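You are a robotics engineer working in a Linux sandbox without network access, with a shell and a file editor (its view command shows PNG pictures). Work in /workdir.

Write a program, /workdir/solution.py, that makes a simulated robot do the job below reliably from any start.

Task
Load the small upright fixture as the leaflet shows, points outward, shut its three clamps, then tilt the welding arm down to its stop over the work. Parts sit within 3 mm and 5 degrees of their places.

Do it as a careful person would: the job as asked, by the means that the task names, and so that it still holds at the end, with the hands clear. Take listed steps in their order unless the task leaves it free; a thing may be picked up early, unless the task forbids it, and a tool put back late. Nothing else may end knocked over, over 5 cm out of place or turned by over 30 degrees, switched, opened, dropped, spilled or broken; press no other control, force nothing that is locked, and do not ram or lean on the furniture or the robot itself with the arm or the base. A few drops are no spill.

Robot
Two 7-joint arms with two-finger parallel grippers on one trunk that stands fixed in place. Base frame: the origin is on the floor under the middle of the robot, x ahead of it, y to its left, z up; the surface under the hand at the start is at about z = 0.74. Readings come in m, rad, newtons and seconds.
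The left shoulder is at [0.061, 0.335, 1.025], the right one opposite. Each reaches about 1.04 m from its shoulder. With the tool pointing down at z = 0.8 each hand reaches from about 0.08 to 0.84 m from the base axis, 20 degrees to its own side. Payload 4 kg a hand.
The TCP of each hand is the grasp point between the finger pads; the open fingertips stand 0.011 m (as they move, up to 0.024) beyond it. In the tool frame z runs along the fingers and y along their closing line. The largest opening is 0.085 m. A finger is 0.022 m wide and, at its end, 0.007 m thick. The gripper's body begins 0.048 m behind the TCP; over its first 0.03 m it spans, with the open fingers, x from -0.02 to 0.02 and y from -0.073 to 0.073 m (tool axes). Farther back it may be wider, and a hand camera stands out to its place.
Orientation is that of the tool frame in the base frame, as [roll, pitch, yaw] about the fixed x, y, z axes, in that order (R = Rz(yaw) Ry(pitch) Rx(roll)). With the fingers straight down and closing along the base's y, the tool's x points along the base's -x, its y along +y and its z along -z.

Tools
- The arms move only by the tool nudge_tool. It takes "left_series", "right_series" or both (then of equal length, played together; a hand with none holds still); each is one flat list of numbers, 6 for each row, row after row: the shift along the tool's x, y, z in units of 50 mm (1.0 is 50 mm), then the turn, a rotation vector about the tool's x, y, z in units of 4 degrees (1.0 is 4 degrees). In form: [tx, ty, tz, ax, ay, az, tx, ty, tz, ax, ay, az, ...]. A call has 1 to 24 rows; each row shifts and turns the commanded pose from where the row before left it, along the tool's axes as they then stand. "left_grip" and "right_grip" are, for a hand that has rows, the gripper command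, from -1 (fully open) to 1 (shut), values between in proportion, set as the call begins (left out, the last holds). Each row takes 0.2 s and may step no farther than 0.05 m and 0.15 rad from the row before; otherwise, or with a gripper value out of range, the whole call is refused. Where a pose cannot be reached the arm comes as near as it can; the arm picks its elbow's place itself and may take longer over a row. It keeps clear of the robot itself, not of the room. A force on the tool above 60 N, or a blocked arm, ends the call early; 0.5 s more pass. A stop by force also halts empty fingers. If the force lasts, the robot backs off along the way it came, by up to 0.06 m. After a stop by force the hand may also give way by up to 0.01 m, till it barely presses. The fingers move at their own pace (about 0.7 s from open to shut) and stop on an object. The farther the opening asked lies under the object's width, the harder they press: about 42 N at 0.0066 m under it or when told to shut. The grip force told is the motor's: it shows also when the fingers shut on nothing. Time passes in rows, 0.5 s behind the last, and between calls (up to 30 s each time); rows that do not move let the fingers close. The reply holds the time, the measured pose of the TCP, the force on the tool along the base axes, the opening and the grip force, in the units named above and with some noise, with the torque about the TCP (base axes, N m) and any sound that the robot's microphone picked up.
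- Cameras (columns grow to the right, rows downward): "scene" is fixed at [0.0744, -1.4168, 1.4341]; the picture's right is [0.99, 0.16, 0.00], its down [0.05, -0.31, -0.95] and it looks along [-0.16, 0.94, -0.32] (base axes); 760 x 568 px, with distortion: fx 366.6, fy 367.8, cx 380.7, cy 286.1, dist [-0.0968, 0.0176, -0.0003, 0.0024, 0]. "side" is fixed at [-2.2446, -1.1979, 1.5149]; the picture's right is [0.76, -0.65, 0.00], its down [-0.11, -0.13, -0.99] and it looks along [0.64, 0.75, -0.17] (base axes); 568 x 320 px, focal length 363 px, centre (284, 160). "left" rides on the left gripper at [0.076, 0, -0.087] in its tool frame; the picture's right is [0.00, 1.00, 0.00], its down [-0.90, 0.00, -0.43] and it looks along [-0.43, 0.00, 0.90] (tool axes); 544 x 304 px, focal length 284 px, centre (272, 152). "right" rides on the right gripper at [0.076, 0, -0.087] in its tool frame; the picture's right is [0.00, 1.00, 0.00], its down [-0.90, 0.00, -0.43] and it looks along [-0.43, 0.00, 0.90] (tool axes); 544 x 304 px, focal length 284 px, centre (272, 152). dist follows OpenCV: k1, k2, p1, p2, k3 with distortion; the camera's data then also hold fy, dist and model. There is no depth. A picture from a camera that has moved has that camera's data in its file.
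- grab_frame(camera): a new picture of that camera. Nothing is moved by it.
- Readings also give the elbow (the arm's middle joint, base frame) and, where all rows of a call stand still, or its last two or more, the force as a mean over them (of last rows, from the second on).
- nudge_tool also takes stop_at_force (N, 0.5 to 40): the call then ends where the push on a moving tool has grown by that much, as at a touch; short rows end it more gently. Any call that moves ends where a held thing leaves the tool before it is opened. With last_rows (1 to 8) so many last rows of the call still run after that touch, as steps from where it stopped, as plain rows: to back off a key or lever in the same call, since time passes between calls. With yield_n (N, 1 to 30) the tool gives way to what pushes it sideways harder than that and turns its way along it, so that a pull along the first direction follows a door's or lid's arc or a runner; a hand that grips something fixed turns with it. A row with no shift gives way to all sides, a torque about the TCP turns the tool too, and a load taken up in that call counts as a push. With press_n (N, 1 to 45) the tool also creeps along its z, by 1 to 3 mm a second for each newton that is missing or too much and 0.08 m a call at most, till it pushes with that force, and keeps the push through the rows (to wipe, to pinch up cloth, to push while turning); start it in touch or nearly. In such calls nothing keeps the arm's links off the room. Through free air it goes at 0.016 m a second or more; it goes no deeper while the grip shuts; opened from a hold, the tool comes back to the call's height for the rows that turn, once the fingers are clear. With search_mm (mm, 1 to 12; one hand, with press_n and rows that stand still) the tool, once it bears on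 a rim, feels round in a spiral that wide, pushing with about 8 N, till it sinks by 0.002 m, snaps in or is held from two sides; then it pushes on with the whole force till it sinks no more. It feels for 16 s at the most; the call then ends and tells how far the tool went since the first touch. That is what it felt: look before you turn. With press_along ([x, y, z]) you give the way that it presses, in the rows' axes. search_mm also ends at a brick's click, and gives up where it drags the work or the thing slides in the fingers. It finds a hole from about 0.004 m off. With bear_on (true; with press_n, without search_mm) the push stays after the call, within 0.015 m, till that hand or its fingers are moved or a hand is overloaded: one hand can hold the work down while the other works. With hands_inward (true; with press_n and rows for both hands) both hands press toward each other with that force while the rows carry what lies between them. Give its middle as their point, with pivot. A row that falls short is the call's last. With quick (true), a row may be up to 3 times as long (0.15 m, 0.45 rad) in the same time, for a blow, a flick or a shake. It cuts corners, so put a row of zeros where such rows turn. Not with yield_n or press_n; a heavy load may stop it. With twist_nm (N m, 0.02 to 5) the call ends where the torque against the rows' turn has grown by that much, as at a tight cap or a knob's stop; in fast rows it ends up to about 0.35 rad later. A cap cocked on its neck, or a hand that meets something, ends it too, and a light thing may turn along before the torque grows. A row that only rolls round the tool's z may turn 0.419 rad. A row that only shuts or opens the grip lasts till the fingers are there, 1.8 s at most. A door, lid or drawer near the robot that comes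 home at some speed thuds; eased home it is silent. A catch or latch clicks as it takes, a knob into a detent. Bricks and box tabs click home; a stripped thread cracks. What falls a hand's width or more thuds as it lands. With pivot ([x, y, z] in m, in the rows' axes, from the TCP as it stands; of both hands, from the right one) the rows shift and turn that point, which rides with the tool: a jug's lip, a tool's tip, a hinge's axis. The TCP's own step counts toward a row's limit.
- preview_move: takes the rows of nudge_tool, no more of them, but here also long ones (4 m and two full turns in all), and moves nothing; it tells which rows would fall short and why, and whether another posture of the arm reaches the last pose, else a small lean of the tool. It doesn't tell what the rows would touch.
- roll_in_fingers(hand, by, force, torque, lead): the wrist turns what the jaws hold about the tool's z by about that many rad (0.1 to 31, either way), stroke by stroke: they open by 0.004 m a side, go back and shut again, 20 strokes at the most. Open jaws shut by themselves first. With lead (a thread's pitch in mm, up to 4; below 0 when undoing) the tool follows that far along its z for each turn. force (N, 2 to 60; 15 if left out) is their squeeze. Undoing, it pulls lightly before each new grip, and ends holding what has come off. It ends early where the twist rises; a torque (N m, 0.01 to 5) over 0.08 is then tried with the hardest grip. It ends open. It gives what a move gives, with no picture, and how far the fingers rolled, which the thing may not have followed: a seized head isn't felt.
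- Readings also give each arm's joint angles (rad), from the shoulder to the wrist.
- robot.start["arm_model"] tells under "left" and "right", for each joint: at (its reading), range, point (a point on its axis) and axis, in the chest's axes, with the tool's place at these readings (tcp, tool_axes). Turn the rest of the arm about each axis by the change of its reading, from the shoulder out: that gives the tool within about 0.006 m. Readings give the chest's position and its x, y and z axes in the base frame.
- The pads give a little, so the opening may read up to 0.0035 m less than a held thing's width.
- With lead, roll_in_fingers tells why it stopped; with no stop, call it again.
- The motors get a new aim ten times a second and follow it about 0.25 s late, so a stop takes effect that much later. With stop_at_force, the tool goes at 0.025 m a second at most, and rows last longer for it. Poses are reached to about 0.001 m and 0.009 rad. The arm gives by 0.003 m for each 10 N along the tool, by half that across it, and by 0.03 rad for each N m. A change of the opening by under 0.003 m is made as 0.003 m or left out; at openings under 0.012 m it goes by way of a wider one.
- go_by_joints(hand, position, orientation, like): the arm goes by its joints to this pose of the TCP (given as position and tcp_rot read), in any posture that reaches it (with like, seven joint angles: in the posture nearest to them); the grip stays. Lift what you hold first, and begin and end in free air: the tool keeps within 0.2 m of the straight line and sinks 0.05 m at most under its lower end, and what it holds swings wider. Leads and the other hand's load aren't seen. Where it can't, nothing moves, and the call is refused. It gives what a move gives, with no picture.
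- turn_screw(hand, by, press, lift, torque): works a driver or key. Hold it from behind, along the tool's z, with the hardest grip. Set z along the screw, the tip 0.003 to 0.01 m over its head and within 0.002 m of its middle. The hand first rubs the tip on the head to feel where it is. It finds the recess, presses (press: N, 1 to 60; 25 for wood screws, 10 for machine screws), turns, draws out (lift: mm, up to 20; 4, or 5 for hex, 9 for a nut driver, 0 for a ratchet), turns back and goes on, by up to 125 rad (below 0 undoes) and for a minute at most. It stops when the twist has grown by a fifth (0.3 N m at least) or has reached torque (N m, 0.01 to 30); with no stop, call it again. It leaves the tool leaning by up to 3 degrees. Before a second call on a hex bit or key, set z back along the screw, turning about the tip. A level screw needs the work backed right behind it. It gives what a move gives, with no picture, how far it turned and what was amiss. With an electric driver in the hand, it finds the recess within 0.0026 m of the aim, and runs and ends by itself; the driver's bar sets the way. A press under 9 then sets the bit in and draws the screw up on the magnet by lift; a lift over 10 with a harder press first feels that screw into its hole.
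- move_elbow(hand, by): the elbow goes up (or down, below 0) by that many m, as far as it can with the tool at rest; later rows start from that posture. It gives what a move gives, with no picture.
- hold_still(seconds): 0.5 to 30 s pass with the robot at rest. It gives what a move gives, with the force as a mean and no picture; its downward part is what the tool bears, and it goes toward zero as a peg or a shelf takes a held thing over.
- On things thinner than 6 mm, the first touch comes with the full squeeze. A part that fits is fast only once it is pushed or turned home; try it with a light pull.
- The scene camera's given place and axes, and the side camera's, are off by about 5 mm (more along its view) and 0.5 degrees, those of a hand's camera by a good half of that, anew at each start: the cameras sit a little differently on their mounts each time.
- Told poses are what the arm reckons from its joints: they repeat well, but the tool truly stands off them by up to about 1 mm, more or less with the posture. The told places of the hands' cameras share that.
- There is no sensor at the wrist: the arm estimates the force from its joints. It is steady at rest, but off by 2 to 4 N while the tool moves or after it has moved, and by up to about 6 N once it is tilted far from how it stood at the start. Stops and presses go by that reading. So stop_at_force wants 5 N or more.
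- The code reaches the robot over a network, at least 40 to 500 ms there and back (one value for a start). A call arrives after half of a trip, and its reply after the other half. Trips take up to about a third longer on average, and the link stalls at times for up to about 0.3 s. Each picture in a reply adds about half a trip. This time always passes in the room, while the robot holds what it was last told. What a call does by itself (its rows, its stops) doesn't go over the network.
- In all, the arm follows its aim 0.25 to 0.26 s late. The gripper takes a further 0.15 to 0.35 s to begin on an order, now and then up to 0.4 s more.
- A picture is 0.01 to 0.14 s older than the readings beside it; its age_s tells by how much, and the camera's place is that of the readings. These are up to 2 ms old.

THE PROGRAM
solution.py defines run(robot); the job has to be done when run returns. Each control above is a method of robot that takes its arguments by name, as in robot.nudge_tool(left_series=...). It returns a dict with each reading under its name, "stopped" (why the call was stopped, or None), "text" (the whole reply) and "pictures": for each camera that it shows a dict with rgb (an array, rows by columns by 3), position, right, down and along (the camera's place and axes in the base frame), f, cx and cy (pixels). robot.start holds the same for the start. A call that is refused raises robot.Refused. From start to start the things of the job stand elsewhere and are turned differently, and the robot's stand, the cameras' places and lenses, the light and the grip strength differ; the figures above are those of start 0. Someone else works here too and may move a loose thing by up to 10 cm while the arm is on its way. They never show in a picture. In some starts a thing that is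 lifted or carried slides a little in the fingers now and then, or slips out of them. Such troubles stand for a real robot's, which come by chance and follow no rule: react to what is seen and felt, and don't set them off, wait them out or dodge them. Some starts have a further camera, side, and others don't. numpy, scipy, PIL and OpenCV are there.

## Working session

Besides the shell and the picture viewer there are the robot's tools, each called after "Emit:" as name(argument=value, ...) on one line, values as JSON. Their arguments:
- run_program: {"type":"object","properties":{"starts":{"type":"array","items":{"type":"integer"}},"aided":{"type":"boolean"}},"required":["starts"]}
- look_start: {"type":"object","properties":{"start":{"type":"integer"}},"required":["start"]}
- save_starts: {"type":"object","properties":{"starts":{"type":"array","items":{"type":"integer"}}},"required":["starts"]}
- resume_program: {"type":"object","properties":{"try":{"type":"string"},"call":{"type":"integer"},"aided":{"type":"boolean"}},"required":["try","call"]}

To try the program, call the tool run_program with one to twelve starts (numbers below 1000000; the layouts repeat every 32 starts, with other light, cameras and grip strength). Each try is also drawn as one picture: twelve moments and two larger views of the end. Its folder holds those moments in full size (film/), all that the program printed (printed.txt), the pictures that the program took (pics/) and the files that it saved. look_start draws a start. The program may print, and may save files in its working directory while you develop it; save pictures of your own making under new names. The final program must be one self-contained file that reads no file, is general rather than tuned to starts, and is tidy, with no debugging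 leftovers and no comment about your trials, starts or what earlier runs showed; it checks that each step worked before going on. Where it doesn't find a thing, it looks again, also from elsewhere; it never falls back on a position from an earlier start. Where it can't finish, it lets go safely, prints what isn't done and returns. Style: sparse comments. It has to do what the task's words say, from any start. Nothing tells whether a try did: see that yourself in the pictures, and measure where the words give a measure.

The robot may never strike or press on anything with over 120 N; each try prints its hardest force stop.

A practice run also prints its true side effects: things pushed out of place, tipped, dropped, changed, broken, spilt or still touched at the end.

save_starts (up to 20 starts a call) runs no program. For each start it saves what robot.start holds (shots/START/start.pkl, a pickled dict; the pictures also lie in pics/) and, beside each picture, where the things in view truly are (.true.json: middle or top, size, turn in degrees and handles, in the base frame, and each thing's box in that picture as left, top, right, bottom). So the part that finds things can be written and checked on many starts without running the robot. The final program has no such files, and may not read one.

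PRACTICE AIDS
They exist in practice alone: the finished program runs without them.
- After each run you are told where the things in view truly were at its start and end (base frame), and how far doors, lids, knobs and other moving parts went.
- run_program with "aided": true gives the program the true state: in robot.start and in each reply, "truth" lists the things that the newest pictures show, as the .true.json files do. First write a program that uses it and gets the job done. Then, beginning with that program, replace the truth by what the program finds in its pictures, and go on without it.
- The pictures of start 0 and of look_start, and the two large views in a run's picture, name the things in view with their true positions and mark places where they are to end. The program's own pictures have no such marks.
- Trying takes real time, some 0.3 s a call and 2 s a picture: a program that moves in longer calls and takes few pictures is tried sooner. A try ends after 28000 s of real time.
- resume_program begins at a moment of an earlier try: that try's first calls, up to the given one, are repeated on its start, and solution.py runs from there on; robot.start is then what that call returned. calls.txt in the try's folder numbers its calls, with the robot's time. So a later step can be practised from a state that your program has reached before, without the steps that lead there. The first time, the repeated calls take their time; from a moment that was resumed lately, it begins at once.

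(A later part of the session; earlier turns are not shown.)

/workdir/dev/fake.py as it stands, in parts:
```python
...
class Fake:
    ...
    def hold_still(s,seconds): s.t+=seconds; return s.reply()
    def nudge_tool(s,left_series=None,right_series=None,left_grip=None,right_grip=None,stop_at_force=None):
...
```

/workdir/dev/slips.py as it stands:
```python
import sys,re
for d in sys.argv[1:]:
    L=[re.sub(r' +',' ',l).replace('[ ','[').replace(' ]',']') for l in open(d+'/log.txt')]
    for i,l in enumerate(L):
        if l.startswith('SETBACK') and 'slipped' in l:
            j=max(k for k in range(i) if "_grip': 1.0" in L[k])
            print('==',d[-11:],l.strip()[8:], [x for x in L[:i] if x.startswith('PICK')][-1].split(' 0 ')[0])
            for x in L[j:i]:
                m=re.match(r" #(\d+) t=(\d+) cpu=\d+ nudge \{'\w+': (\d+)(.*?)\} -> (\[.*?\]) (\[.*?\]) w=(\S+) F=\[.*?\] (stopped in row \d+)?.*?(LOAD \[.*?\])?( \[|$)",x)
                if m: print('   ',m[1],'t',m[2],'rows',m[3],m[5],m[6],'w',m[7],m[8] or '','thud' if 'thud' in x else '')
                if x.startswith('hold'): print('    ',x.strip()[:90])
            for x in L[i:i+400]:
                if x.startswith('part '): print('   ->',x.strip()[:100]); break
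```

```bash
cd /workdir; sed -e 's/  */ /g' runs/019_start69/log.txt | grep -v "searched\|trial\|route\|grab\|hold_\|register" | sed -n '/^PICK right upright/,$p' > /tmp/l.txt; sed -n '76,104p' /tmp/l.txt | cut -c1-420; echo ......; sed -n '/^PICK left upright left None/,/^SETBACK/p' /tmp/l.txt | cut -c1-330 | head -50
```

```text
locate upright [-3.73 0.07 -0.01 0.02 -0.05 2.39] 0.72 56 [9, 11, 12, 13, 11, 0, 3, 0, 1, -8, -2] 0 [108.3 247.9 -0. ] [ 0. -0.1 -87.6] ERR [ 1.2 1. -0.1 2.4 0. ]
 #203 t=483 cpu=48 nudge {'left_series': 5, 'left_grip': 0.08235294117647063} -> [108.3 189.2 237.7] [-0.1 -3.8 90. ] w=39.6 F=[-0.4 0.2 0.7] 
 #204 t=485 cpu=48 nudge {'left_series': 3} -> [108.7 189.5 203.6] [ 0.2 0.1 92.4] w=39.6 F=[-0.5 1.5 0.7] 
 #205 t=488 cpu=48 nudge {'left_series': 6, 'stop_at_force': 16} -> [108.9 241.8 184.3] [ 0.2 0.1 92.4] w=39.6 F=[-3.21 2.89 1.8 ] 
 shot 29 confirm upright
locate upright [-0.62 -0.2 -0.03 0.05 -0.11 -1.91] 0.79 64 [18, 17, 6, 4, -3, -8, -1, 1, -3, -11, 4] 0 [108. 248.5 -0. ] [ 0.1 -0.2 -89.5] ERR [ 0.9 1.8 -0.1 0.5 0. ]
 #208 t=491 cpu=48 nudge {'left_series': 3, 'stop_at_force': 10} -> [108. 242.7 174.2] [ 0.2 -0.1 90.5] w=39.6 F=[-0.7 -0. 1.2] 
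 #209 t=493 cpu=48 nudge {'left_series': 3, 'stop_at_force': 8} -> [108.1 242.9 165.4] [-0.2 0.5 90.4] w=39.6 F=[-0.41 1.9 2.4 ] 
 #210 t=494 cpu=48 nudge {'left_series': 2, 'stop_at_force': 8} -> [108.5 243.7 161.7] [-0.3 0. 90.4] w=39.6 F=[-2.61 3.69 1.8 ] 
 #211 t=496 cpu=48 nudge {'left_series': 5, 'left_grip': 1.0} -> [108.3 243.6 161.6] [-0.3 0. 90.4] w=25.2 F=[-2.41 2.59 1.8 ] 
 #212 t=498 cpu=48 nudge {'left_series': 4, 'stop_at_force': 20} -> [109. 243.7 176.7] [-0.3 0.1 90.4] w=25.2 F=[-0.8 1.41 -5. ] LOAD [ 1.4 1.9 -1. 0.4 0. ] 
 shot 30 hold upright
 fits [(19, 1.0), (17, 1.0), (15, 1.0), (1, 0.6), (6, 0.7), (13, 0.9), (5, 0.7), (16, 1.0), (17, 1.0), (17, 1.0), (7, 0.8)]
hold [-0.04 0.02 -0.02] [-0.03 -0.28 -0. ] ERR [ 1.5 1.6 -0.6 0.4 0. ]
PUT right upright left right upright 0 [108.2 238.2 161.6] [-0. -0. 90.] [ -0.3 -75.9 34.8] [ -0. -0. 180.]
 #215 t=502 cpu=49 nudge {'left_series': 5} -> [108.7 238.6 197.3] [ 0.1 -0.4 90. ] w=0.0 F=[-1.4 1.6 0.6] stopped in row 5 (left hand): the held thing left the tool; the commanded pose is now the LOAD [ 24.6 -100.9 97.6 64.4 80. ] ['stopped in row 5 (left hand): the held thing left the tool; the commanded pose is now the measured one']
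SETBACK the upright slipped out
 #216 t=504 cpu=49 nudge {'left_series': 5, 'left_grip': 0.08235294117647063} -> [108.7 238.7 197.2] [ 0.1 -0.4 90. ] w=38.9 F=[-1.4 1.5 0.5] 
 #217 t=506 cpu=49 nudge {'left_series': 6, 'stop_at_force': 10} -> [108.6 238.6 219.1] [ 0.1 -0.4 90. ] w=38.9 F=[-1.2 1.5 -0.6] 
 #218 t=511 cpu=49 nudge {'left_series': 21} -> [ -5.8 244.5 267.6] [ 0.1 -4.2 -0.1] w=38.9 F=[-1. 1.3 0.7] 
 #219 t=514 cpu=49 nudge {'left_series': 5, 'left_grip': -1.0} -> [ -5.5 244.3 267.4] [ 0.1 -4. -0.1] w=85.2 F=[-1. 1.5 0.7] 
 shot 31 survey
 cand upright [-137.6 314.4 12.5] [105.5 90. 103. ] [(1.0, 0.83), (0.95, 0.69), (0.91, 0.55), (0.95, 0.68), (0.89, 0.6), (0.95, 0.67), (0.98, 0.61), (0.95, 0.65)] 39
 cand upright [ 54.1 442.4 12.5] [90. -0. 11.4] [(0.9, 0.5), (0.95, 0.55), (0.91, 0.52), (0.93, 0.58), (0.86, 0.46), (0.99, 0.6), (0.93, 0.52), (0.95, 0.52)] 80
 cand upright [ 92.1 304.3 12.5] [ 90. 0. -92.6] [(0.72, 0.43), (0.69, 0.43), (0.66, 0.4), (0.71, 0.43), (0.71, 0.4), (0.73, 0.45), (0.67, 0.44), (0.71, 0.41)] 61
 cand upright [ 47.4 495. 12.5] [90. -0. 9.5] [(0.72, 0.44), (0.73, 0.47), (0.72, 0.44), (0.71, 0.49), (0.69, 0.42), (0.76, 0.54), (0.72, 0.45), (0.69, 0.42)] 81
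part upright [ 54.1 442.4 12.5] [90. -0. 11.4] ERR [ -0.8 1.3 0.5 -90.6 90. ]
 hemmed [0.25]
 chain 55 [('left', array([-20., 276., 0.]), 4.5), ('left', array([ -0., -76., 35.]), 7.3)]
......
PICK left upright left None 0 [ 77. 328.6 28.5] [ 0. 28. -78.6] [-52. 260. 0.] [-0. -0. 0.]
 #362 t=865 cpu=102 nudge {'right_series': 24} -> [-240.4 -564. 443.3] [-0.7 -0.5 -0.1] w=38.9 F=[ 1.6 0.7 -0.1] 
 #363 t=868 cpu=102 nudge {'right_series': 9} -> [-255.4 -585.4 458.9] [ -0.1 0.2 -35.2] w=38.9 F=[ 1. -0.2 -0.2] 
 #364 t=873 cpu=102 nudge {'left_series': 21} -> [ 46.6 400.7 163.9] [ -0.1 -4.2 -60.3] w=85.2 F=[-3.11 2.09 0.8 ] 
 shot 54 inspect upright
locate upright [ 0.95 -0.09 0.32 -0.06 -0.12 0.01] 0.55 85 [3, 5, -6, -4, 2, 5, 4, 3, 4, -5, 2] 0.15 [ 55.1 442.3 12.4] [89.9 -0. 11.2] ERR [ 0. 1.1 0.5 -90.8 90. ]
 #367 t=878 cpu=103 nudge {'left_series': 5, 'left_grip': 0.08235294117647063} -> [ 46.5 400.6 164.3] [ 0. -4.2 -60.3] w=39.1 F=[-3.21 2.09 0.8 ] 
 #368 t=879 cpu=103 nudge {'left_series': 4} -> [ 63.6 359.2 105.6] [ 2.7 11.9 -69.2] w=39.1 F=[-2.1 1.89 1.7 ] 
 #369 t=883 cpu=103 nudge {'left_series': 8, 'stop_at_force': 16} -> [ 80. 317.3 47.8] [ 0.5 28.2 -78.6] w=39.1 F=[-2.41 2.39 2.5 ] 
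 shot 55 confirm upright
locate upright [ 1.57 -0.01 0.01 0.03 -0.57 -0.01] 0.83 25 [7, 8, 7, 6, 7, 7, 8, 8, 8, 6, 8] 0 [ 56.7 442.6 12.4] [90. -0. 10.7] ERR [ 0.7 1.2 0.5 -91.3 90. ]
 #372 t=886 cpu=104 nudge {'left_series': 3, 'stop_at_force': 10} -> [ 79.3 322.9 38.7] [ 0.4 28.2 -79.1] w=39.1 F=[-1. 2. 2.8] 
 #373 t=888 cpu=104 nudge {'left_series': 3, 'stop_at_force': 8} -> [ 78.9 326.5 32.3] [ -0.3 27.9 -79.5] w=39.1 F=[0.79 2.4 0.6 ] 
 #374 t=889 cpu=104 nudge {'left_series': 3, 'stop_at_force': 8} -> [ 78.4 328.5 27.8] [ -0.3 27.9 -79.5] w=39.1 F=[-2.1 -0.71 0.6 ] 
 #375 t=892 cpu=104 nudge {'left_series': 5, 'left_grip': 1.0} -> [ 78. 328.5 27.9] [ 0.2 27.7 -79.1] w=25.2 F=[-2.4 1.39 0.5 ] 
 #376 t=893 cpu=104 nudge {'left_series': 3, 'stop_at_force': 20} -> [ 78.3 327.7 42.8] [ 0.2 27.5 -79.2] w=25.2 F=[-2.31 2.69 -2.1 ] LOAD [ -0.1 1.4 0.3 -76.3 90. ] 
 shot 56 hold upright
 fits [(5, 0.8), (1, 0.8), (2, 0.8), (2, 0.7), (-2, 0.8), (-2, 0.8), (2, 0.8), (0, 0.8), (-2, 0.8), (3, 0.8), (-3, 0.7)]
hold [-0.73 -0.06 1.28] [-1.39 0.14 0.01] ERR [ 0.7 1.3 -2.1 -63.1 90. ]
PUT left upright left None 0 [ 77. 328.6 28.5] [ 0. 28. -78.6] [-52. 260. 0.] [-0. -0. 0.]
 #379 t=898 cpu=104 nudge {'left_series': 7, 'stop_at_force': 16} -> [ 77.2 328.1 103.7] [ 0.1 29.3 -78.8] w=25.2 F=[-2.5 1.69 -2.5 ] LOAD [ 0.4 1.1 -2. 85.3 88. ] 
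 #380 t=901 cpu=104 nudge {'left_series': 9} -> [ 26. 305.8 131.9] [ -3.8 -6.5 -84.2] w=25.2 F=[-2.01 2. -1.6 ] LOAD [ 0.1 -0.4 -1.8 -80.7 124. ] 
 #381 t=903 cpu=104 nudge {'left_series': 6, 'stop_at_force': 16} -> [ 0.1 296. 141.3] [ -3.7 -24.5 -86.1] w=25.2 F=[-3.4 1.89 -1.1 ] LOAD [ 0.2 -1.1 -1.2 -81.8 142. ] 
 #382 t=905 cpu=104 nudge {'left_series': 9} -> [-51.4 276.8 154.2] [ 0.2 -60.8 -90.2] w=25.2 F=[-2.81 4.09 -2.8 ] LOAD [ 0.5 -1.9 -0.2 -78.4 178. ] 
 shot 57 hold upright
 fits [(6, 0.8), (1, 0.9), (3, 0.8), (3, 0.9), (-3, 0.9), (4, 0.9), (2, 0.8), (3, 0.9), (0, 0.9), (2, 0.8), (2, 0.8)]
hold [-0.06 -0.03 0.11] [ 0.13 -0. 0.01] ERR [ 0.2 -2. -0.6 -78.9 178. ]
 #385 t=908 cpu=105 nudge {'left_series': 1, 'stop_at_force': 10} -> [-51.5 276.9 152.7] [ 0.1 -61. -90.4] w=25.2 F=[-4.41 3.19 -1.99] LOAD [ 0.2 -1.9 -0.6 1.3 179. ] 
 #386 t=909 cpu=105 nudge {'left_series': 2, 'stop_at_force': 7} -> [-51.5 277.2 149.9] [ 1.1 -61. -90.8] w=25.2 F=[-4.9 1.19 -1.99] LOAD [ -0.3 -1.6 -0.4 179.3 179. ] 
 #387 t=911 cpu=105 nudge {'left_series': 3, 'stop_at_force': 7} -> [-52.6 276. 144.2] [ 0.1 -60.9 -90. ] w=25.2 F=[-4.31 1.89 -0.89] LOAD [ 0.4 -1.8 -1.2 -60.7 179. ] 
 #388 t=913 cpu=105 nudge {'left_series': 8, 'stop_at_force': 7} -> [-52.2 277.4 128.7] [ -0.2 -61.3 -90.2] w=25.2 F=[-3.31 1.8 -3.3 ] LOAD [ 0.6 -1.6 -0.6 48. 179. ] 
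 #389 t=915 cpu=105 nudge {'left_series': 4, 'stop_at_force': 7} -> [-51.5 276.7 121.9] [ -0.1 -61.1 -89.8] w=25.2 F=[-4.3 1.29 -1.99] LOAD [ 0.4 -2.3 -0.4 32.1 179. ] 
 #390 t=917 cpu=105 nudge {'left_series': 5, 'stop_at_force': 7} -> [-52.1 276.7 115.9] [ 1.1 -60.7 -90.8] w=25.2 F=[-3.81 1.29 -2.6 ] stopped in row 5 (left hand): the force on the tool changed by as much as was asked; the c LOAD [ 0. -2.1 -0.5 -138.3 178. ] ["stopped in row 5 (left hand): the force on the tool changed by as mu
lowered to -0.35
 #391 t=919 cpu=105 nudge {'left_series': 5, 'left_grip': 0.08235294117647063} -> [-52.1 276.6 115.9] [ 1.1 -60.7 -90.8] w=39.6 F=[-3.9 0.69 1.7 ] ['heard: thud, thud, thud']
 #392 t=921 cpu=105 nudge {'left_series': 8, 'stop_at_force': 12} -> [-51.8 277.1 154. ] [ 1.2 -60.6 -90.8] w=39.6 F=[-3.61 2.59 0.01] 
 hemmed [0.25]
 chain 10 [('left', array([-0., 76., 35.]), 4.3)]
PICK left upright left left upright 0 [-58. 259.9 161.6] [-0. -0. 0.] [-0.3 75.9 34.8] [-0. -0. 0.]
 #393 t=926 cpu=106 nudge {'left_series': 9, 'stop_at_force': 16} -> [-51.5 278.1 237.6] [ 1.2 -60.6 -90.8] w=39.6 F=[-3.6 1.09 0.9 ] 
 #394 t=932 cpu=106 nudge {'left_series': 24} -> [-79.3 268.4 237.5] [ 9.3 24.8 117.3] w=39.6 F=[-2. 0.7 -0.1] 
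 #395 t=936 cpu=106 nudge {'left_series': 19} -> [-101.2 261.4 237.6] [-0.4 -3.8 -0.1] w=39.6 F=[-2.1 2.49 1.1 ] 
 #396 t=939 cpu=106 nudge {'left_series': 5, 'left_grip': -1.0} -> [-101.3 261.2 237.6] [-0.4 -3.8 0. ] w=84.8 F=[-3.5 2.49 1.01] 
 shot 58 inspect upright
locate upright [ 0. -2. 0. 0. 0. 94.] 0.0 41 [-27, -20, -20, -20, -20, -20, -28, -20, -20, -21, -28] 0 [-52. 257.9 0. ] [-0. -0. 94.] ERR [-52. 333.9 -36.1 4. 0. ]
SETBACK the upright is not where it was
```

```bash
cd /workdir; export OMP_NUM_THREADS=1 OPENBLAS_NUM_THREADS=1; python dev/show.py runs/019_start69 2 1.5 31 54 55 56 57 30; cat dev/show.py | head -30
```

```text
# show.py run cols scale shot...   (overlay of the model as it stood when the shot was taken)
import sys; sys.path.insert(0,'/workdir/dev')
import warnings; warnings.simplefilter('ignore')
from off import *
import off
KN={k.name:k for k in (FOOT,UPRIGHT,CROSS)}
def open_run(run):
    d=glob.glob(f'/workdir/runs/{int(run):03d}_*')[0] if str(run).isdigit() else run
    r=R(); r.start,shots=pickle.load(open(d+'/shots.pkl','rb'))
    if shots[0]['lens'].shape!=(4,4):
        keep=sol._LOG[0]; sol._LOG[0]=open('/dev/null','w')
        for hand in ('left','right'):
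            j=Job(r); arm=j.arms[hand=='left']
            for a in j.arms: a.base=a.mean_base=shots[-1]['base']
            j.calibrate(arm,[View(arm,r.start['pictures'][hand])]+[View(arm,s['pic']) for s in shots[:4] if s['hand']==hand])
            for s in shots:
                if s['hand']==hand: s['lens']=arm.lens; s['base_']=arm.mean_base
        for s in shots: s['base']=s['base_']
        sol._LOG[0]=keep; pickle.dump((r.start,shots),open(d+'/shots.pkl','wb'))
    return r,shots
def restore(r,sh):
    j=Job(r); arm=j.arms[sh['hand']=='left']; arm.readings.update(sh['last']); arm.readings['truth']=sh['truth']
    for a in j.arms: a.base=a.mean_base=sh['base']; a.wood=sh['wood']
    arm.lens=sh['lens']; arm.calibrated=True; j.arms_in_use=list(j.arms)
    for n,p,s in sh['parts']:
        q=Part(KN[n],p); q.slot=s or None; j.parts.append(q)
    if sh['load'] is not None: arm.load=j.parts[sh['load']]; arm.hold=sh['hold']
    for l,a in zip((*j.clamps,j.welder),sh['levers']): l.angle=a
    return j,arm,View(arm,sh['pic'])
if __name__=='__main__':
```

View /tmp/a.png

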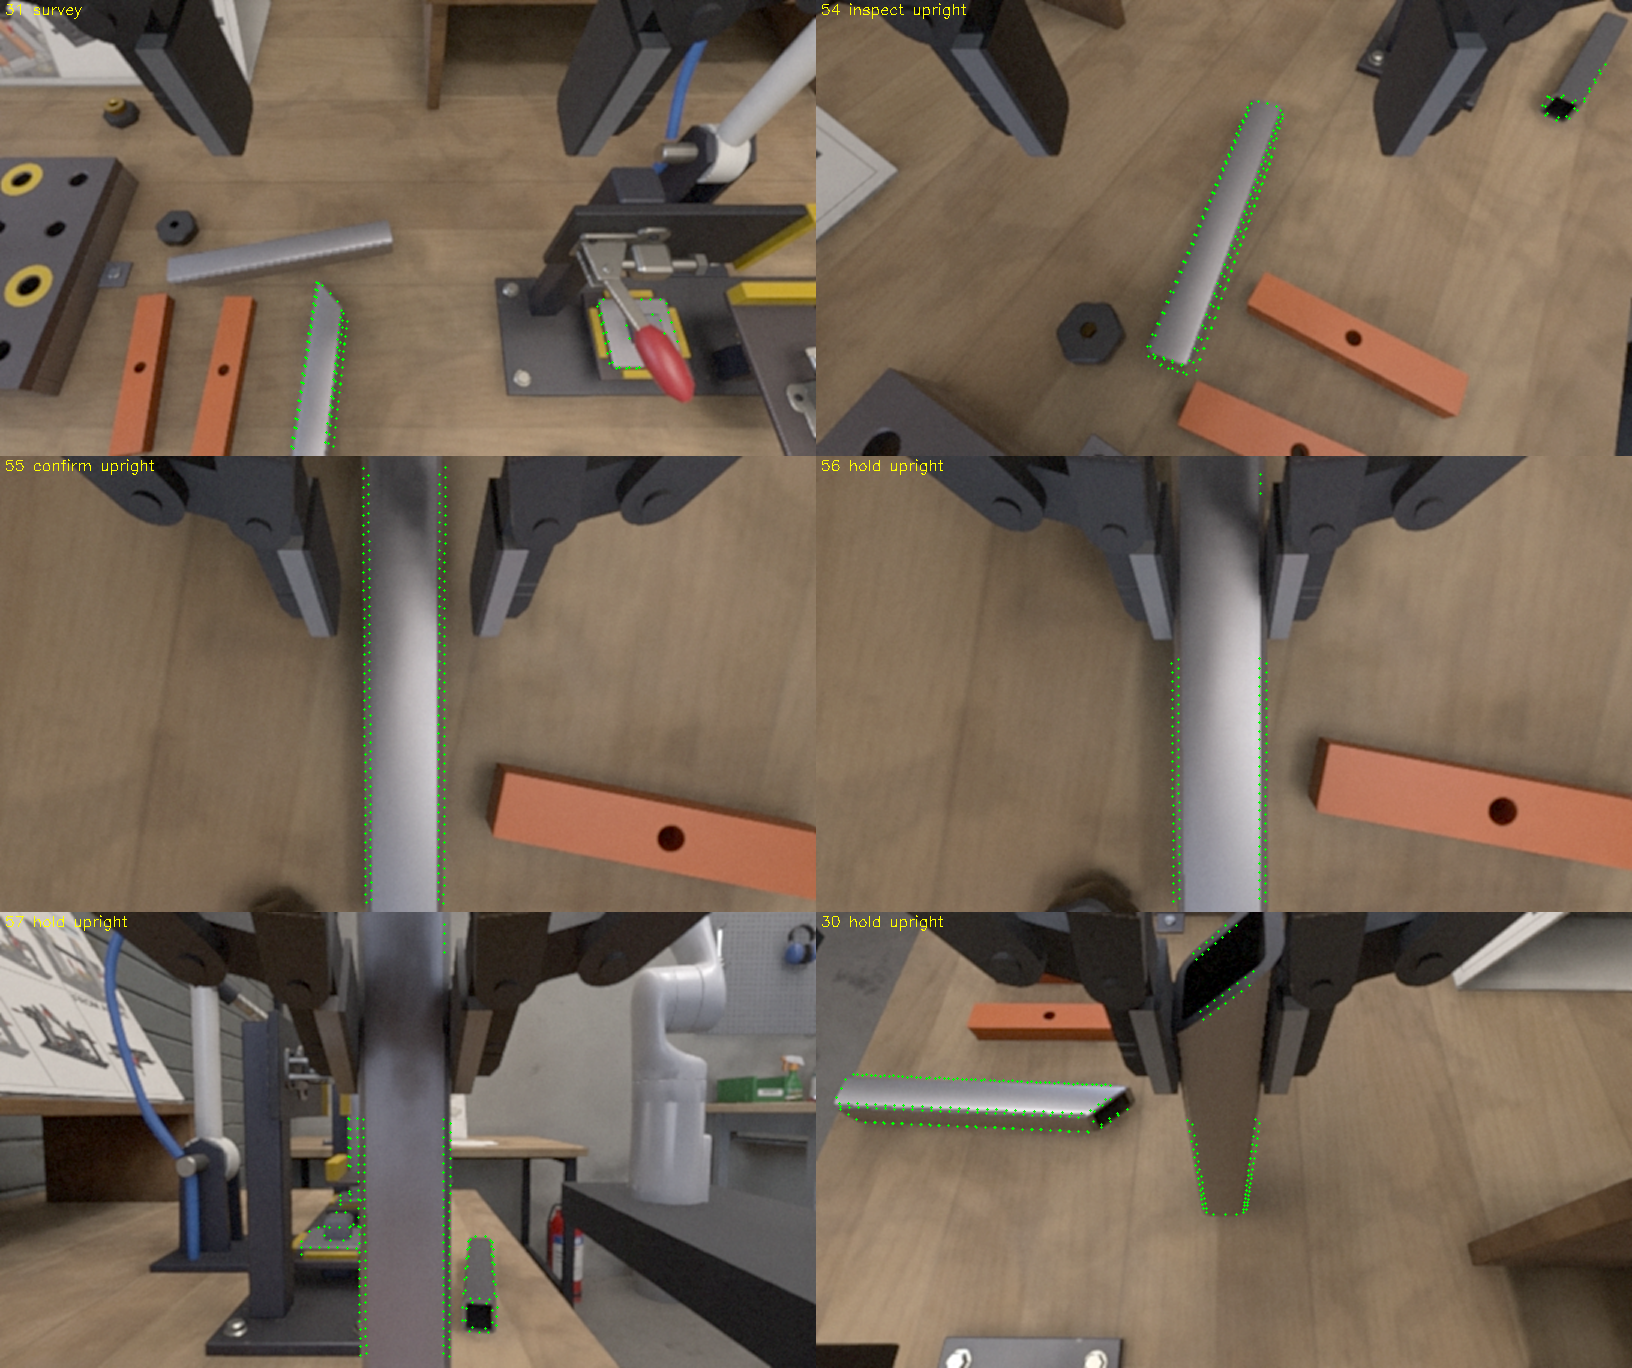

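```bash
cd /workdir; sed -n '208,217p' runs/019_start69/calls.txt | cut -c1-400; ls runs/019_start69 | head; cat dev/truthutil.py; sed -n 168,226p dev/src/40_see.py
```

```text
208 491.3 s nudge_tool
209 492.7 s nudge_tool
210 493.8 s nudge_tool
211 496.2 s nudge_tool
212 497.8 s nudge_tool
213 499.0 s hold_still
214 499.3 s grab_frame
215 501.9 s nudge_tool
216 504.2 s nudge_tool
217 506.2 s nudge_tool
calls.txt
film
film.png
log.txt
pics
printed.txt
shots.pkl
solution.py
def truth_base(truth):
    T = {t['name']: t for t in truth}
    m, w = T['middle fixture clamp lever'], T['welding arm']
    yaw = np.degrees(np.arctan2(m['axis'][1], m['axis'][0])) - 90
    yaw = 15 * round(yaw / 15) if abs(yaw - 15 * round(yaw / 15)) < 1 else yaw
    R = turn(z=yaw)
    o = (np.array(m['pivot']) * 1000 - carry(R, (-74, 0, 87)) + np.array(w['pivot']) * 1000 - carry(R, (125, 8, 85))) / 2
    return inv(shift(*o) @ R)
def lever_now(cell):
    return {t['name'][:6]: t['now'] for t in cell.arms[0].readings.get('truth', []) if 'now' in t and 'plunger' not in t['name']}
KINDS = {'spigot foot': FOOT, 'pointed upright': UPRIGHT, 'short cross tube': CROSS}
def truth_err(part, truth, B):
    c = [(norm(carry(B, np.array(t['centre']) * 1000) - part.middle), t) for t in truth if KINDS.get(t['name']) is part.kind]
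    if not c: return None
    t = min(c, key=lambda i: i[0])[1]
    d = part.middle - carry(B, np.array(t['centre']) * 1000)
    P = inv(B) @ part.pose
    if part.kind is UPRIGHT and t['tilt'] > 45: a = (np.degrees(np.arctan2(P[1, 2], P[0, 2])) - t['yaw'] - 90 + 180) % 360 - 180
    elif part.kind is CROSS: a = (np.degrees(np.arctan2(P[1, 1], P[0, 1])) - t['yaw'] + 90) % 180 - 90
    else: a = (np.degrees(np.arctan2(P[1, 0], P[0, 0])) - t['yaw'] + 45) % 90 - 45
    return np.r_[d, a, t['tilt']]
        return tuple(np.moveaxis(cells.clip(0, np.array(self.shape) - 1), -1, 0))


class Sighting:
    """A body in a view. place(x) gives its pose in the camera's frame for the unknowns x."""

    def __init__(self, view, edges, place, blockers=(), shade=1.):
        self.view, self.edges, self.place = view, edges, place
        self.blockers, self.shade = blockers, shade
        self.count = self.weight = self.support = 0

    def measure(self, x, reach):
        pose = self.place(x)
        self.points, ways, slack = self.view.edge_samples(self.edges, pose, self.blockers)
        self.count, seen = len(self.points), carry(pose, self.points)
        self.scale = np.hypot(1, slack * self.view.focal / seen[:, 2])
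        self.weight = np.sum(self.scale ** -2)
        if self.count:
            self.found = self.view.edge_pixels(seen, ways @ pose[:3, :3].T, self.scale, reach, self.shade)

    def misses(self, x):
        return ((self.view.project(carry(self.place(x), self.points)) - self.found[0]) * self.found[1]).sum(1)


def align(sightings, spread, reaches, x=None):
    """Fits the unknowns, which are expected within spread of zero, to the pictures' edges."""
    spread = np.array(spread, float)
    x = np.zeros(len(spread)) if x is None else np.array(x, float)
    for reach in reaches:
        for sighting in sightings:
            sighting.measure(x, reach)
        seen = [s for s in sightings if s.count]
        if not seen:
            break
        weights = np.concatenate([s.found[2] for s in seen])
        miss = np.concatenate([s.misses(x) for s in seen])
        slopes = np.stack([np.concatenate([s.misses(x + 0.01 * e) for s in seen]) - miss
                           for e in np.eye(len(x))], 1) / 0.01
        step = np.zeros(len(x))
        for softness in (0.5, 0.35, 0.25, 0.25):
            weighted = slopes.T * weights / (1 + ((miss + slopes @ step) / (softness * reach)) ** 2)
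            step = -np.linalg.solve(weighted @ slopes + np.diag(spread ** -2), weighted @ miss + x / spread ** 2)
        x += step
        for s in seen:
            s.support = np.average(np.minimum(2 * s.found[2], 1) * (np.abs(s.misses(x)) < 0.9), weights=s.scale ** -2)
    return x


def support(sightings):
    return sum(s.support * s.weight for s in sightings) / max(1, sum(s.weight for s in sightings))


class Match:
    """A fitted pose. support is the share of its edges that are borne out; evidence also grows with their length."""

    def __init__(self, pose, sightings):
        self.pose, self.support, self.weight = pose, support(sightings), sum(s.weight for s in sightings)
        self.evidence = self.weight * (self.support - 0.5)
```

```bash
cd /workdir; python dev/slips.py runs/01[6-9]_* 2>/dev/null | grep -v "^     hold" | cut -c1-130 | awk '/^==/{print; n=0; next} {print}' | grep -A12 "the foot\|cross" | grep "==\|stopped\|->" | head -70
```

```text
== 016_start18 the foot slipped out PICK left foot right left foot
    76 t 169 rows 24 [-89.3 -156.7 69.2] [0.4 39.8 -104.9] w 0.0 stopped in row 15 
   -> part foot [-65.5 -175.3 0.] [-0. -0. 78.1] ERR [2.5 -0.3 -4. 1.1 8.]
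== 016_start19 the upright slipped out PICK left upright left left upright
    267 t 605 rows 12 [-92.4 78. 199.8] [-0.4 -0.2 -0.] w 8.3 stopped in row 12 
   -> part upright [-87.9 86.6 -0.3] [-0.4 0.4 0.7] ERR [0.7 0.2 -0.4 1.7 0.]
== 016_start35 the foot slipped out PICK left foot right None
    93 t 211 rows 15 [-8.7 -243.5 69.4] [-0.2 -0. 89.8] w 0.0 stopped in row 15 
   -> part foot [23.9 -240.8 -0.] [0. 0. 8.7] ERR [-0.1 0.2 -0. -0.3 0.]
== 016_start35 the foot slipped out PICK left foot right left foot
    120 t 277 rows 24 [-95.9 -115. 166.4] [0.1 21.1 180.] w 0.0 stopped in row 8 thud
   -> part foot [-100. -122.8 -0.] [-0. 0. 0.3] ERR [-0. 0.2 -0. 0.3 0.]
== /016_start4 the upright slipped out PICK right upright left right upright
    246 t 550 rows 24 [-95.2 189.5 198.1] [0.3 -0.1 0.] w 10.4 stopped in row 23 
== 017_start40 the foot slipped out PICK left foot right left foot
    123 t 259 rows 4 [-106.3 -226.2 48.] [0.3 44.9 111.3] w 0.0 stopped in row 4 
   -> part foot [-103.9 -236.6 0.] [0. -0. 21.7] ERR [0.4 0.1 0. -0.3 0.]
== 017_start40 the upright slipped out PICK left upright left None
    309 t 696 rows 5 [-73. 264.1 65.4] [-10.7 7.8 48.6] w 0.0 stopped in row 5 
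   -> part upright [-131.9 175.8 12.5] [18.7 90. 76.4] ERR [-0.5 0.3 0.5 -0.3 90.]
== 018_start50 the foot slipped out PICK left foot right None
    72 t 147 rows 14 [-29. -235.2 71.5] [-0.1 21.9 -105.7] w 0.0 stopped in row 10 
   -> part foot [-7.8 -237.2 -0.] [-0. 0. 73.9] ERR [0.2 -0.2 -0. -0.1 0.]
== 018_start50 the upright slipped out PICK right upright right right upright
    204 t 453 rows 24 [-130.3 104.4 198.] [1. 0. -0.2] w 10.9 stopped in row 23 
   -> part upright [17.7 117.3 12.5] [-90. 0. 92.4] ERR [45.9 2.4 -79.5 0.4 0.]
== 018_start52 the foot slipped out PICK left foot right None
    75 t 186 rows 21 [155.7 -203.6 71.2] [0.5 10.8 -150.4] w 0.0 stopped in row 4 
   -> part foot [164.5 -198.7 -0.] [0. 0. 34.4] ERR [-0.5 0.3 -0. 0.4 0.]
== 018_start66 the upright slipped out PICK right upright right right upright
== 019_start66 the foot slipped out PICK left foot right None
    113 t 229 rows 3 [-41.6 -223.9 67.] [-0.2 -0.2 44.1] w 0.0 stopped in row 3 
   -> part foot [-41.4 -223.4 -0.] [0. 0. 43.9] ERR [1.1 -0.4 -0. -0.1 0.]
== 019_start66 the upright slipped out PICK right upright right None
    204 t 418 rows 6 [107. 207.3 65.7] [10.9 -4.1 164.4] w 0.0 stopped in row 6 
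   -> part upright [-2.4 222.6 12.5] [69.2 90. 59.6] ERR [-0.3 1.3 0.5 0.4 90.]
== 019_start69 the foot slipped out PICK left foot left left foot
    115 t 290 rows 16 [-108.9 -166.3 67.3] [-0.1 45. 141.3] w 0.0 stopped in row 8 
   -> part foot [-95.8 -195.3 -0.] [-0. 0. 41.1] ERR [0.2 -0.3 -0. -0.9 0.]
== 019_start69 the upright slipped out PICK right upright left right upright
    215 t 502 rows 5 [108.7 238.6 197.3] [0.1 -0.4 90.] w 0.0 stopped in row 5 
   -> part upright [54.1 442.4 12.5] [90. -0. 11.4] ERR [-0.8 1.3 0.5 -90.6 90.]
== 019_start69 the upright slipped out PICK right upright left right upright
== 019_start75 the foot slipped out PICK right foot left right foot
    81 t 185 rows 24 [47.1 -181.9 237.3] [0.1 44.7 180.] w 0.0 stopped in row 15 thud
   -> part foot [78.1 -198.4 0.] [-0. 0. 0.5] ERR [1.1 -0.4 0. -0.5 0.]
== 019_start75 the foot slipped out PICK left foot left left foot
    194 t 421 rows 20 [-78.2 -160.3 109.3] [0. 24.9 180.] w 0.0 stopped in row 11 
   -> part foot [-71.4 -167.6 0.] [-0. 0. -0.] ERR [0.6 0.4 0. -0. 0.]
```

```bash
cd /workdir; cat > dev/tslip.py <<'EOF'
import numpy as np
W = 0
def run(robot):
    h = 'left'
    def show(r, what):
        ups = [(np.round(np.array(t['centre']) * 1000, 1), t['tilt']) for t in r.get('truth', []) if t['name'] == 'pointed upright']
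        print(what, round(r['time'], 1), np.round(np.array(r[h + '_position']) * 1000, 1), round(r[h + '_opening'] * 1000, 1), r.get(h + '_grasp_force'), r['stopped'], ups)
    def go(rows, **k):
        r = robot.nudge_tool(**{h + '_series': np.ravel(rows).tolist()}, **k); show(r, 'move'); return r
    go(np.zeros((5, 6)), **{h + '_grip': 1 - 2 * W / 85})
    go([[0, 0, -3.75 / 50, 0, 0, 0]] * 4, stop_at_force=20)
    robot.hold_still(seconds=0.5); robot.grab_frame(camera=h)
    r = go([[1 / 50, 0, -4.1 / 50, 0, 0, 0]] * 5)
    if not r['stopped']:
        r = go([[6 / 50, 0, 0, 0, 0, 0]] * 8)
    show(robot.hold_still(seconds=1), 'rest')
    go(np.zeros((5, 6)), **{h + '_grip': 1 - 2 * 39 / 85})
    show(robot.grab_frame(camera=h), 'end')
EOF
cp dev/tslip.py solution.py
```

```text
(no output)
```

Emit:
resume_program(try="019_start69", call=210, aided=true)

```text
start 69: the program crashed; ended at 507 s after 8 calls; force stops 0; side effects: stand post0 is still touched; picture: runs/020_start69/film.png
truly, at the start (base frame, m): spigot foot middle [0.377, -0.251, 0.751], turned -27.0 degrees; pointed upright middle [0.497, 0.128, 0.752], turned -90.0 degrees; spigot foot middle [0.675, -0.32, 0.751], turned -111.0 degrees; pointed upright middle [0.439, 0.215, 0.752], turned -92.0 degrees; short cross tube middle [0.381, -0.011, 0.75], turned -99.0 degrees; right fixture clamp lever middle [0.445, -0.229, 0.892], turned to 98.0 degrees (shut 0.0, open 98.0); right fixture clamp plunger middle [0.486, -0.213, 0.892], slid to 0.0121 (shut -0.001, open 0.014); left fixture clamp lever middle [0.445, 0.039, 0.892], turned to 98.0 degrees (shut 0.0, open 98.0); left fixture clamp plunger middle [0.486, 0.023, 0.892], slid to 0.0121 (shut -0.001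, open 0.014); middle fixture clamp lever middle [0.426, -0.095, 0.862], turned to 98.0 degrees (shut 0.0, open 98.0); welding arm middle [0.609, -0.087, 0.932], turned to 0.0 degrees (shut 0.0, open 50.0); middle fixture clamp plunger middle [0.442, -0.095, 0.822], slid to 0.0121 (shut -0.001, open 0.014); clamp bridge middle [0.465, 0.288, 0.748], turned -90.0 degrees; star nut middle [0.585, 0.28, 0.751], turned -90.0 degrees; clamp bridge middle [0.465, 0.345, 0.748], turned -90.0 degrees; star nut middle [0.585, 0.345, 0.751], turned -90.0 degrees
truly, at the end (base frame, m): spigot foot middle [0.485, -0.17, 0.781], turned 0.0 degrees; pointed upright middle [0.6, 0.147, 0.833], turned -180.0 degrees; spigot foot middle [0.485, -0.02, 0.781], turned 0.0 degrees; pointed upright middle [0.439, 0.215, 0.752], turned -92.0 degrees; short cross tube middle [0.381, -0.011, 0.75], turned -99.0 degrees; welding arm middle [0.609, -0.087, 0.932], turned to 0.0 degrees (shut 0.0, open 50.0); star nut middle [0.585, 0.28, 0.751], turned -90.0 degrees; clamp bridge middle [0.465, 0.288, 0.748], turned -90.0 degrees; star nut middle [0.585, 0.345, 0.751], turned -90.0 degrees; clamp bridge middle [0.465, 0.345, 0.748], turned -90.0 degrees; leaflet middle [0.844, -0.095, 1.013], turned -90.0 degrees
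truly, parts that move: right fixture clamp lever turns from 0 (shut) to 98 (open) degrees: 98 at the start, 98 to 98 on the way, 98 at the end; right fixture clamp plunger slides from -1 (shut) to 14 (open) mm: 12.1 at the start, 12.1 to 12.1 on the way, 12.1 at the end; left fixture clamp lever turns from 0 (shut) to 98 (open) degrees: 98 at the start, 98 to 98 on the way, 98 at the end; left fixture clamp plunger slides from -1 (shut) to 14 (open) mm: 12.1 at the start, 12.1 to 12.1 on the way, 12.1 at the end; middle fixture clamp lever turns from 0 (shut) to 98 (open) degrees: 98 at the start, 98 to 98 on the way, 98 at the end; welding arm turns from 0 (shut) to 50 (open) degrees: 0 at the start, 0 to 0 on the way, 0 at the end; middle fixture clamp plunger slides from -1 (shut) to 14 (open) mm: 12.1 at the start, 12.1 to 12.1 on the way, 12.1 at the end
move 496.2 [592.5 148.1 900.9] 25.2 39.4 None [(array([592., 152., 833.]), 0), (array([439., 215., 752.]), 90)]
move 497.8 [592.2 147.6 916. ] 25.2 39.7 None [(array([592., 152., 848.]), 0), (array([439., 215., 752.]), 90)]
move 502.0 [591.5 142.2 941.5] 7.2 39.2 stopped in row 5 (left hand): the held thing left the tool; the commanded pose is now the measured one [(array([590., 147., 833.]), 5), (array([439., 215., 752.]), 90)]
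rest 503.8 [592.1 142.1 943. ] 5.6 38.9 None [(array([590., 147., 833.]), 5), (array([439., 215., 752.]), 90)]
move 507.0 [592.7 142.  945.9] 38.9 0.0 None [(array([600., 147., 833.]), 0), (array([439., 215., 752.]), 90)]
Traceback (most recent call last):
  File "solution.py", line 18, in run
    show(robot.grab_frame(camera=h), 'end')
    ~~~~^^^^^^^^^^^^^^^^^^^^^^^^^^^^^^^^^^^
  File "solution.py", line 7, in show
    print(what, round(r['time'], 1), np.round(np.array(r[h + '_position']) * 1000, 1), round(r[h + '_opening'] * 1000, 1), r.get(h + '_grasp_force'), r['stopped'], ups)
                      ~^^^^^^^^
KeyError: 'time'
```

```bash
cd /workdir; sed -i -e "s/^W = 0/W = 17.5/" -e "s/    show(robot.grab_frame(camera=h), 'end')/    show(robot.hold_still(seconds=1), 'end')/" dev/tslip.py; cp dev/tslip.py solution.py
```

```text
(no output)
```

Emit:
resume_program(try="019_start69", call=210, aided=true)

```text
start 69: the program ran to its end; ended at 509 s after 9 calls; force stops 0; side effects: none; picture: runs/021_start69/film.png
truly, at the start (base frame, m): spigot foot middle [0.377, -0.251, 0.751], turned -27.0 degrees; pointed upright middle [0.497, 0.128, 0.752], turned -90.0 degrees; spigot foot middle [0.675, -0.32, 0.751], turned -111.0 degrees; pointed upright middle [0.439, 0.215, 0.752], turned -92.0 degrees; short cross tube middle [0.381, -0.011, 0.75], turned -99.0 degrees; right fixture clamp lever middle [0.445, -0.229, 0.892], turned to 98.0 degrees (shut 0.0, open 98.0); right fixture clamp plunger middle [0.486, -0.213, 0.892], slid to 0.0121 (shut -0.001, open 0.014); left fixture clamp lever middle [0.445, 0.039, 0.892], turned to 98.0 degrees (shut 0.0, open 98.0); left fixture clamp plunger middle [0.486, 0.023, 0.892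], slid to 0.0121 (shut -0.001, open 0.014); middle fixture clamp lever middle [0.426, -0.095, 0.862], turned to 98.0 degrees (shut 0.0, open 98.0); welding arm middle [0.609, -0.087, 0.932], turned to 0.0 degrees (shut 0.0, open 50.0); middle fixture clamp plunger middle [0.442, -0.095, 0.822], slid to 0.0121 (shut -0.001, open 0.014); clamp bridge middle [0.465, 0.288, 0.748], turned -90.0 degrees; star nut middle [0.585, 0.28, 0.751], turned -90.0 degrees; clamp bridge middle [0.465, 0.345, 0.748], turned -90.0 degrees; star nut middle [0.585, 0.345, 0.751], turned -90.0 degrees
truly, at the end (base frame, m): spigot foot middle [0.485, -0.17, 0.781], turned 0.0 degrees; pointed upright middle [0.592, 0.099, 0.832], turned -177.0 degrees; spigot foot middle [0.485, -0.02, 0.781], turned 0.0 degrees; pointed upright middle [0.439, 0.215, 0.752], turned -92.0 degrees; short cross tube middle [0.381, -0.011, 0.75], turned -99.0 degrees; welding arm middle [0.609, -0.087, 0.932], turned to 0.0 degrees (shut 0.0, open 50.0); star nut middle [0.585, 0.28, 0.751], turned -90.0 degrees; clamp bridge middle [0.465, 0.288, 0.748], turned -90.0 degrees; leaflet middle [0.844, -0.095, 1.013], turned -90.0 degrees; star nut middle [0.585, 0.345, 0.751], turned -90.0 degrees; clamp bridge middle [0.465, 0.345, 0.748], turned -90.0 degrees
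truly, parts that move: right fixture clamp lever turns from 0 (shut) to 98 (open) degrees: 98 at the start, 98 to 98 on the way, 98 at the end; right fixture clamp plunger slides from -1 (shut) to 14 (open) mm: 12.1 at the start, 12.1 to 12.1 on the way, 12.1 at the end; left fixture clamp lever turns from 0 (shut) to 98 (open) degrees: 98 at the start, 98 to 98 on the way, 98 at the end; left fixture clamp plunger slides from -1 (shut) to 14 (open) mm: 12.1 at the start, 12.1 to 12.1 on the way, 12.1 at the end; middle fixture clamp lever turns from 0 (shut) to 98 (open) degrees: 98 at the start, 98 to 98 on the way, 98 at the end; welding arm turns from 0 (shut) to 50 (open) degrees: 0 at the start, 0 to 0 on the way, 0 at the end; middle fixture clamp plunger slides from -1 (shut) to 14 (open) mm: 12.1 at the start, 12.1 to 12.1 on the way, 12.1 at the end
move 496.2 [592.5 148.  900.9] 25.2 31.2 None [(array([592., 152., 833.]), 0), (array([439., 215., 752.]), 90)]
move 497.8 [592.8 148.5 916.2] 25.2 31.5 None [(array([593., 152., 848.]), 0), (array([439., 215., 752.]), 90)]
move 501.1 [592.7 143.2 936.1] 25.2 31.6 None [(array([593., 147., 868.]), 0), (array([439., 215., 752.]), 90)]
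move 503.5 [592.3  95.1 936.4] 25.2 31.9 None [(array([592.,  99., 868.]), 0), (array([439., 215., 752.]), 90)]
rest 505.2 [592.3  95.2 936.7] 25.2 31.1 None [(array([592.,  99., 868.]), 0), (array([439., 215., 752.]), 90)]
move 507.4 [592.2  95.2 936.6] 38.9 0.0 None [(array([592.,  99., 832.]), 0), (array([439., 215., 752.]), 90)]
end 509.2 [592.2  95.2 936.7] 38.9 0.0 None [(array([592.,  99., 832.]), 0), (array([439., 215., 752.]), 90)]
```

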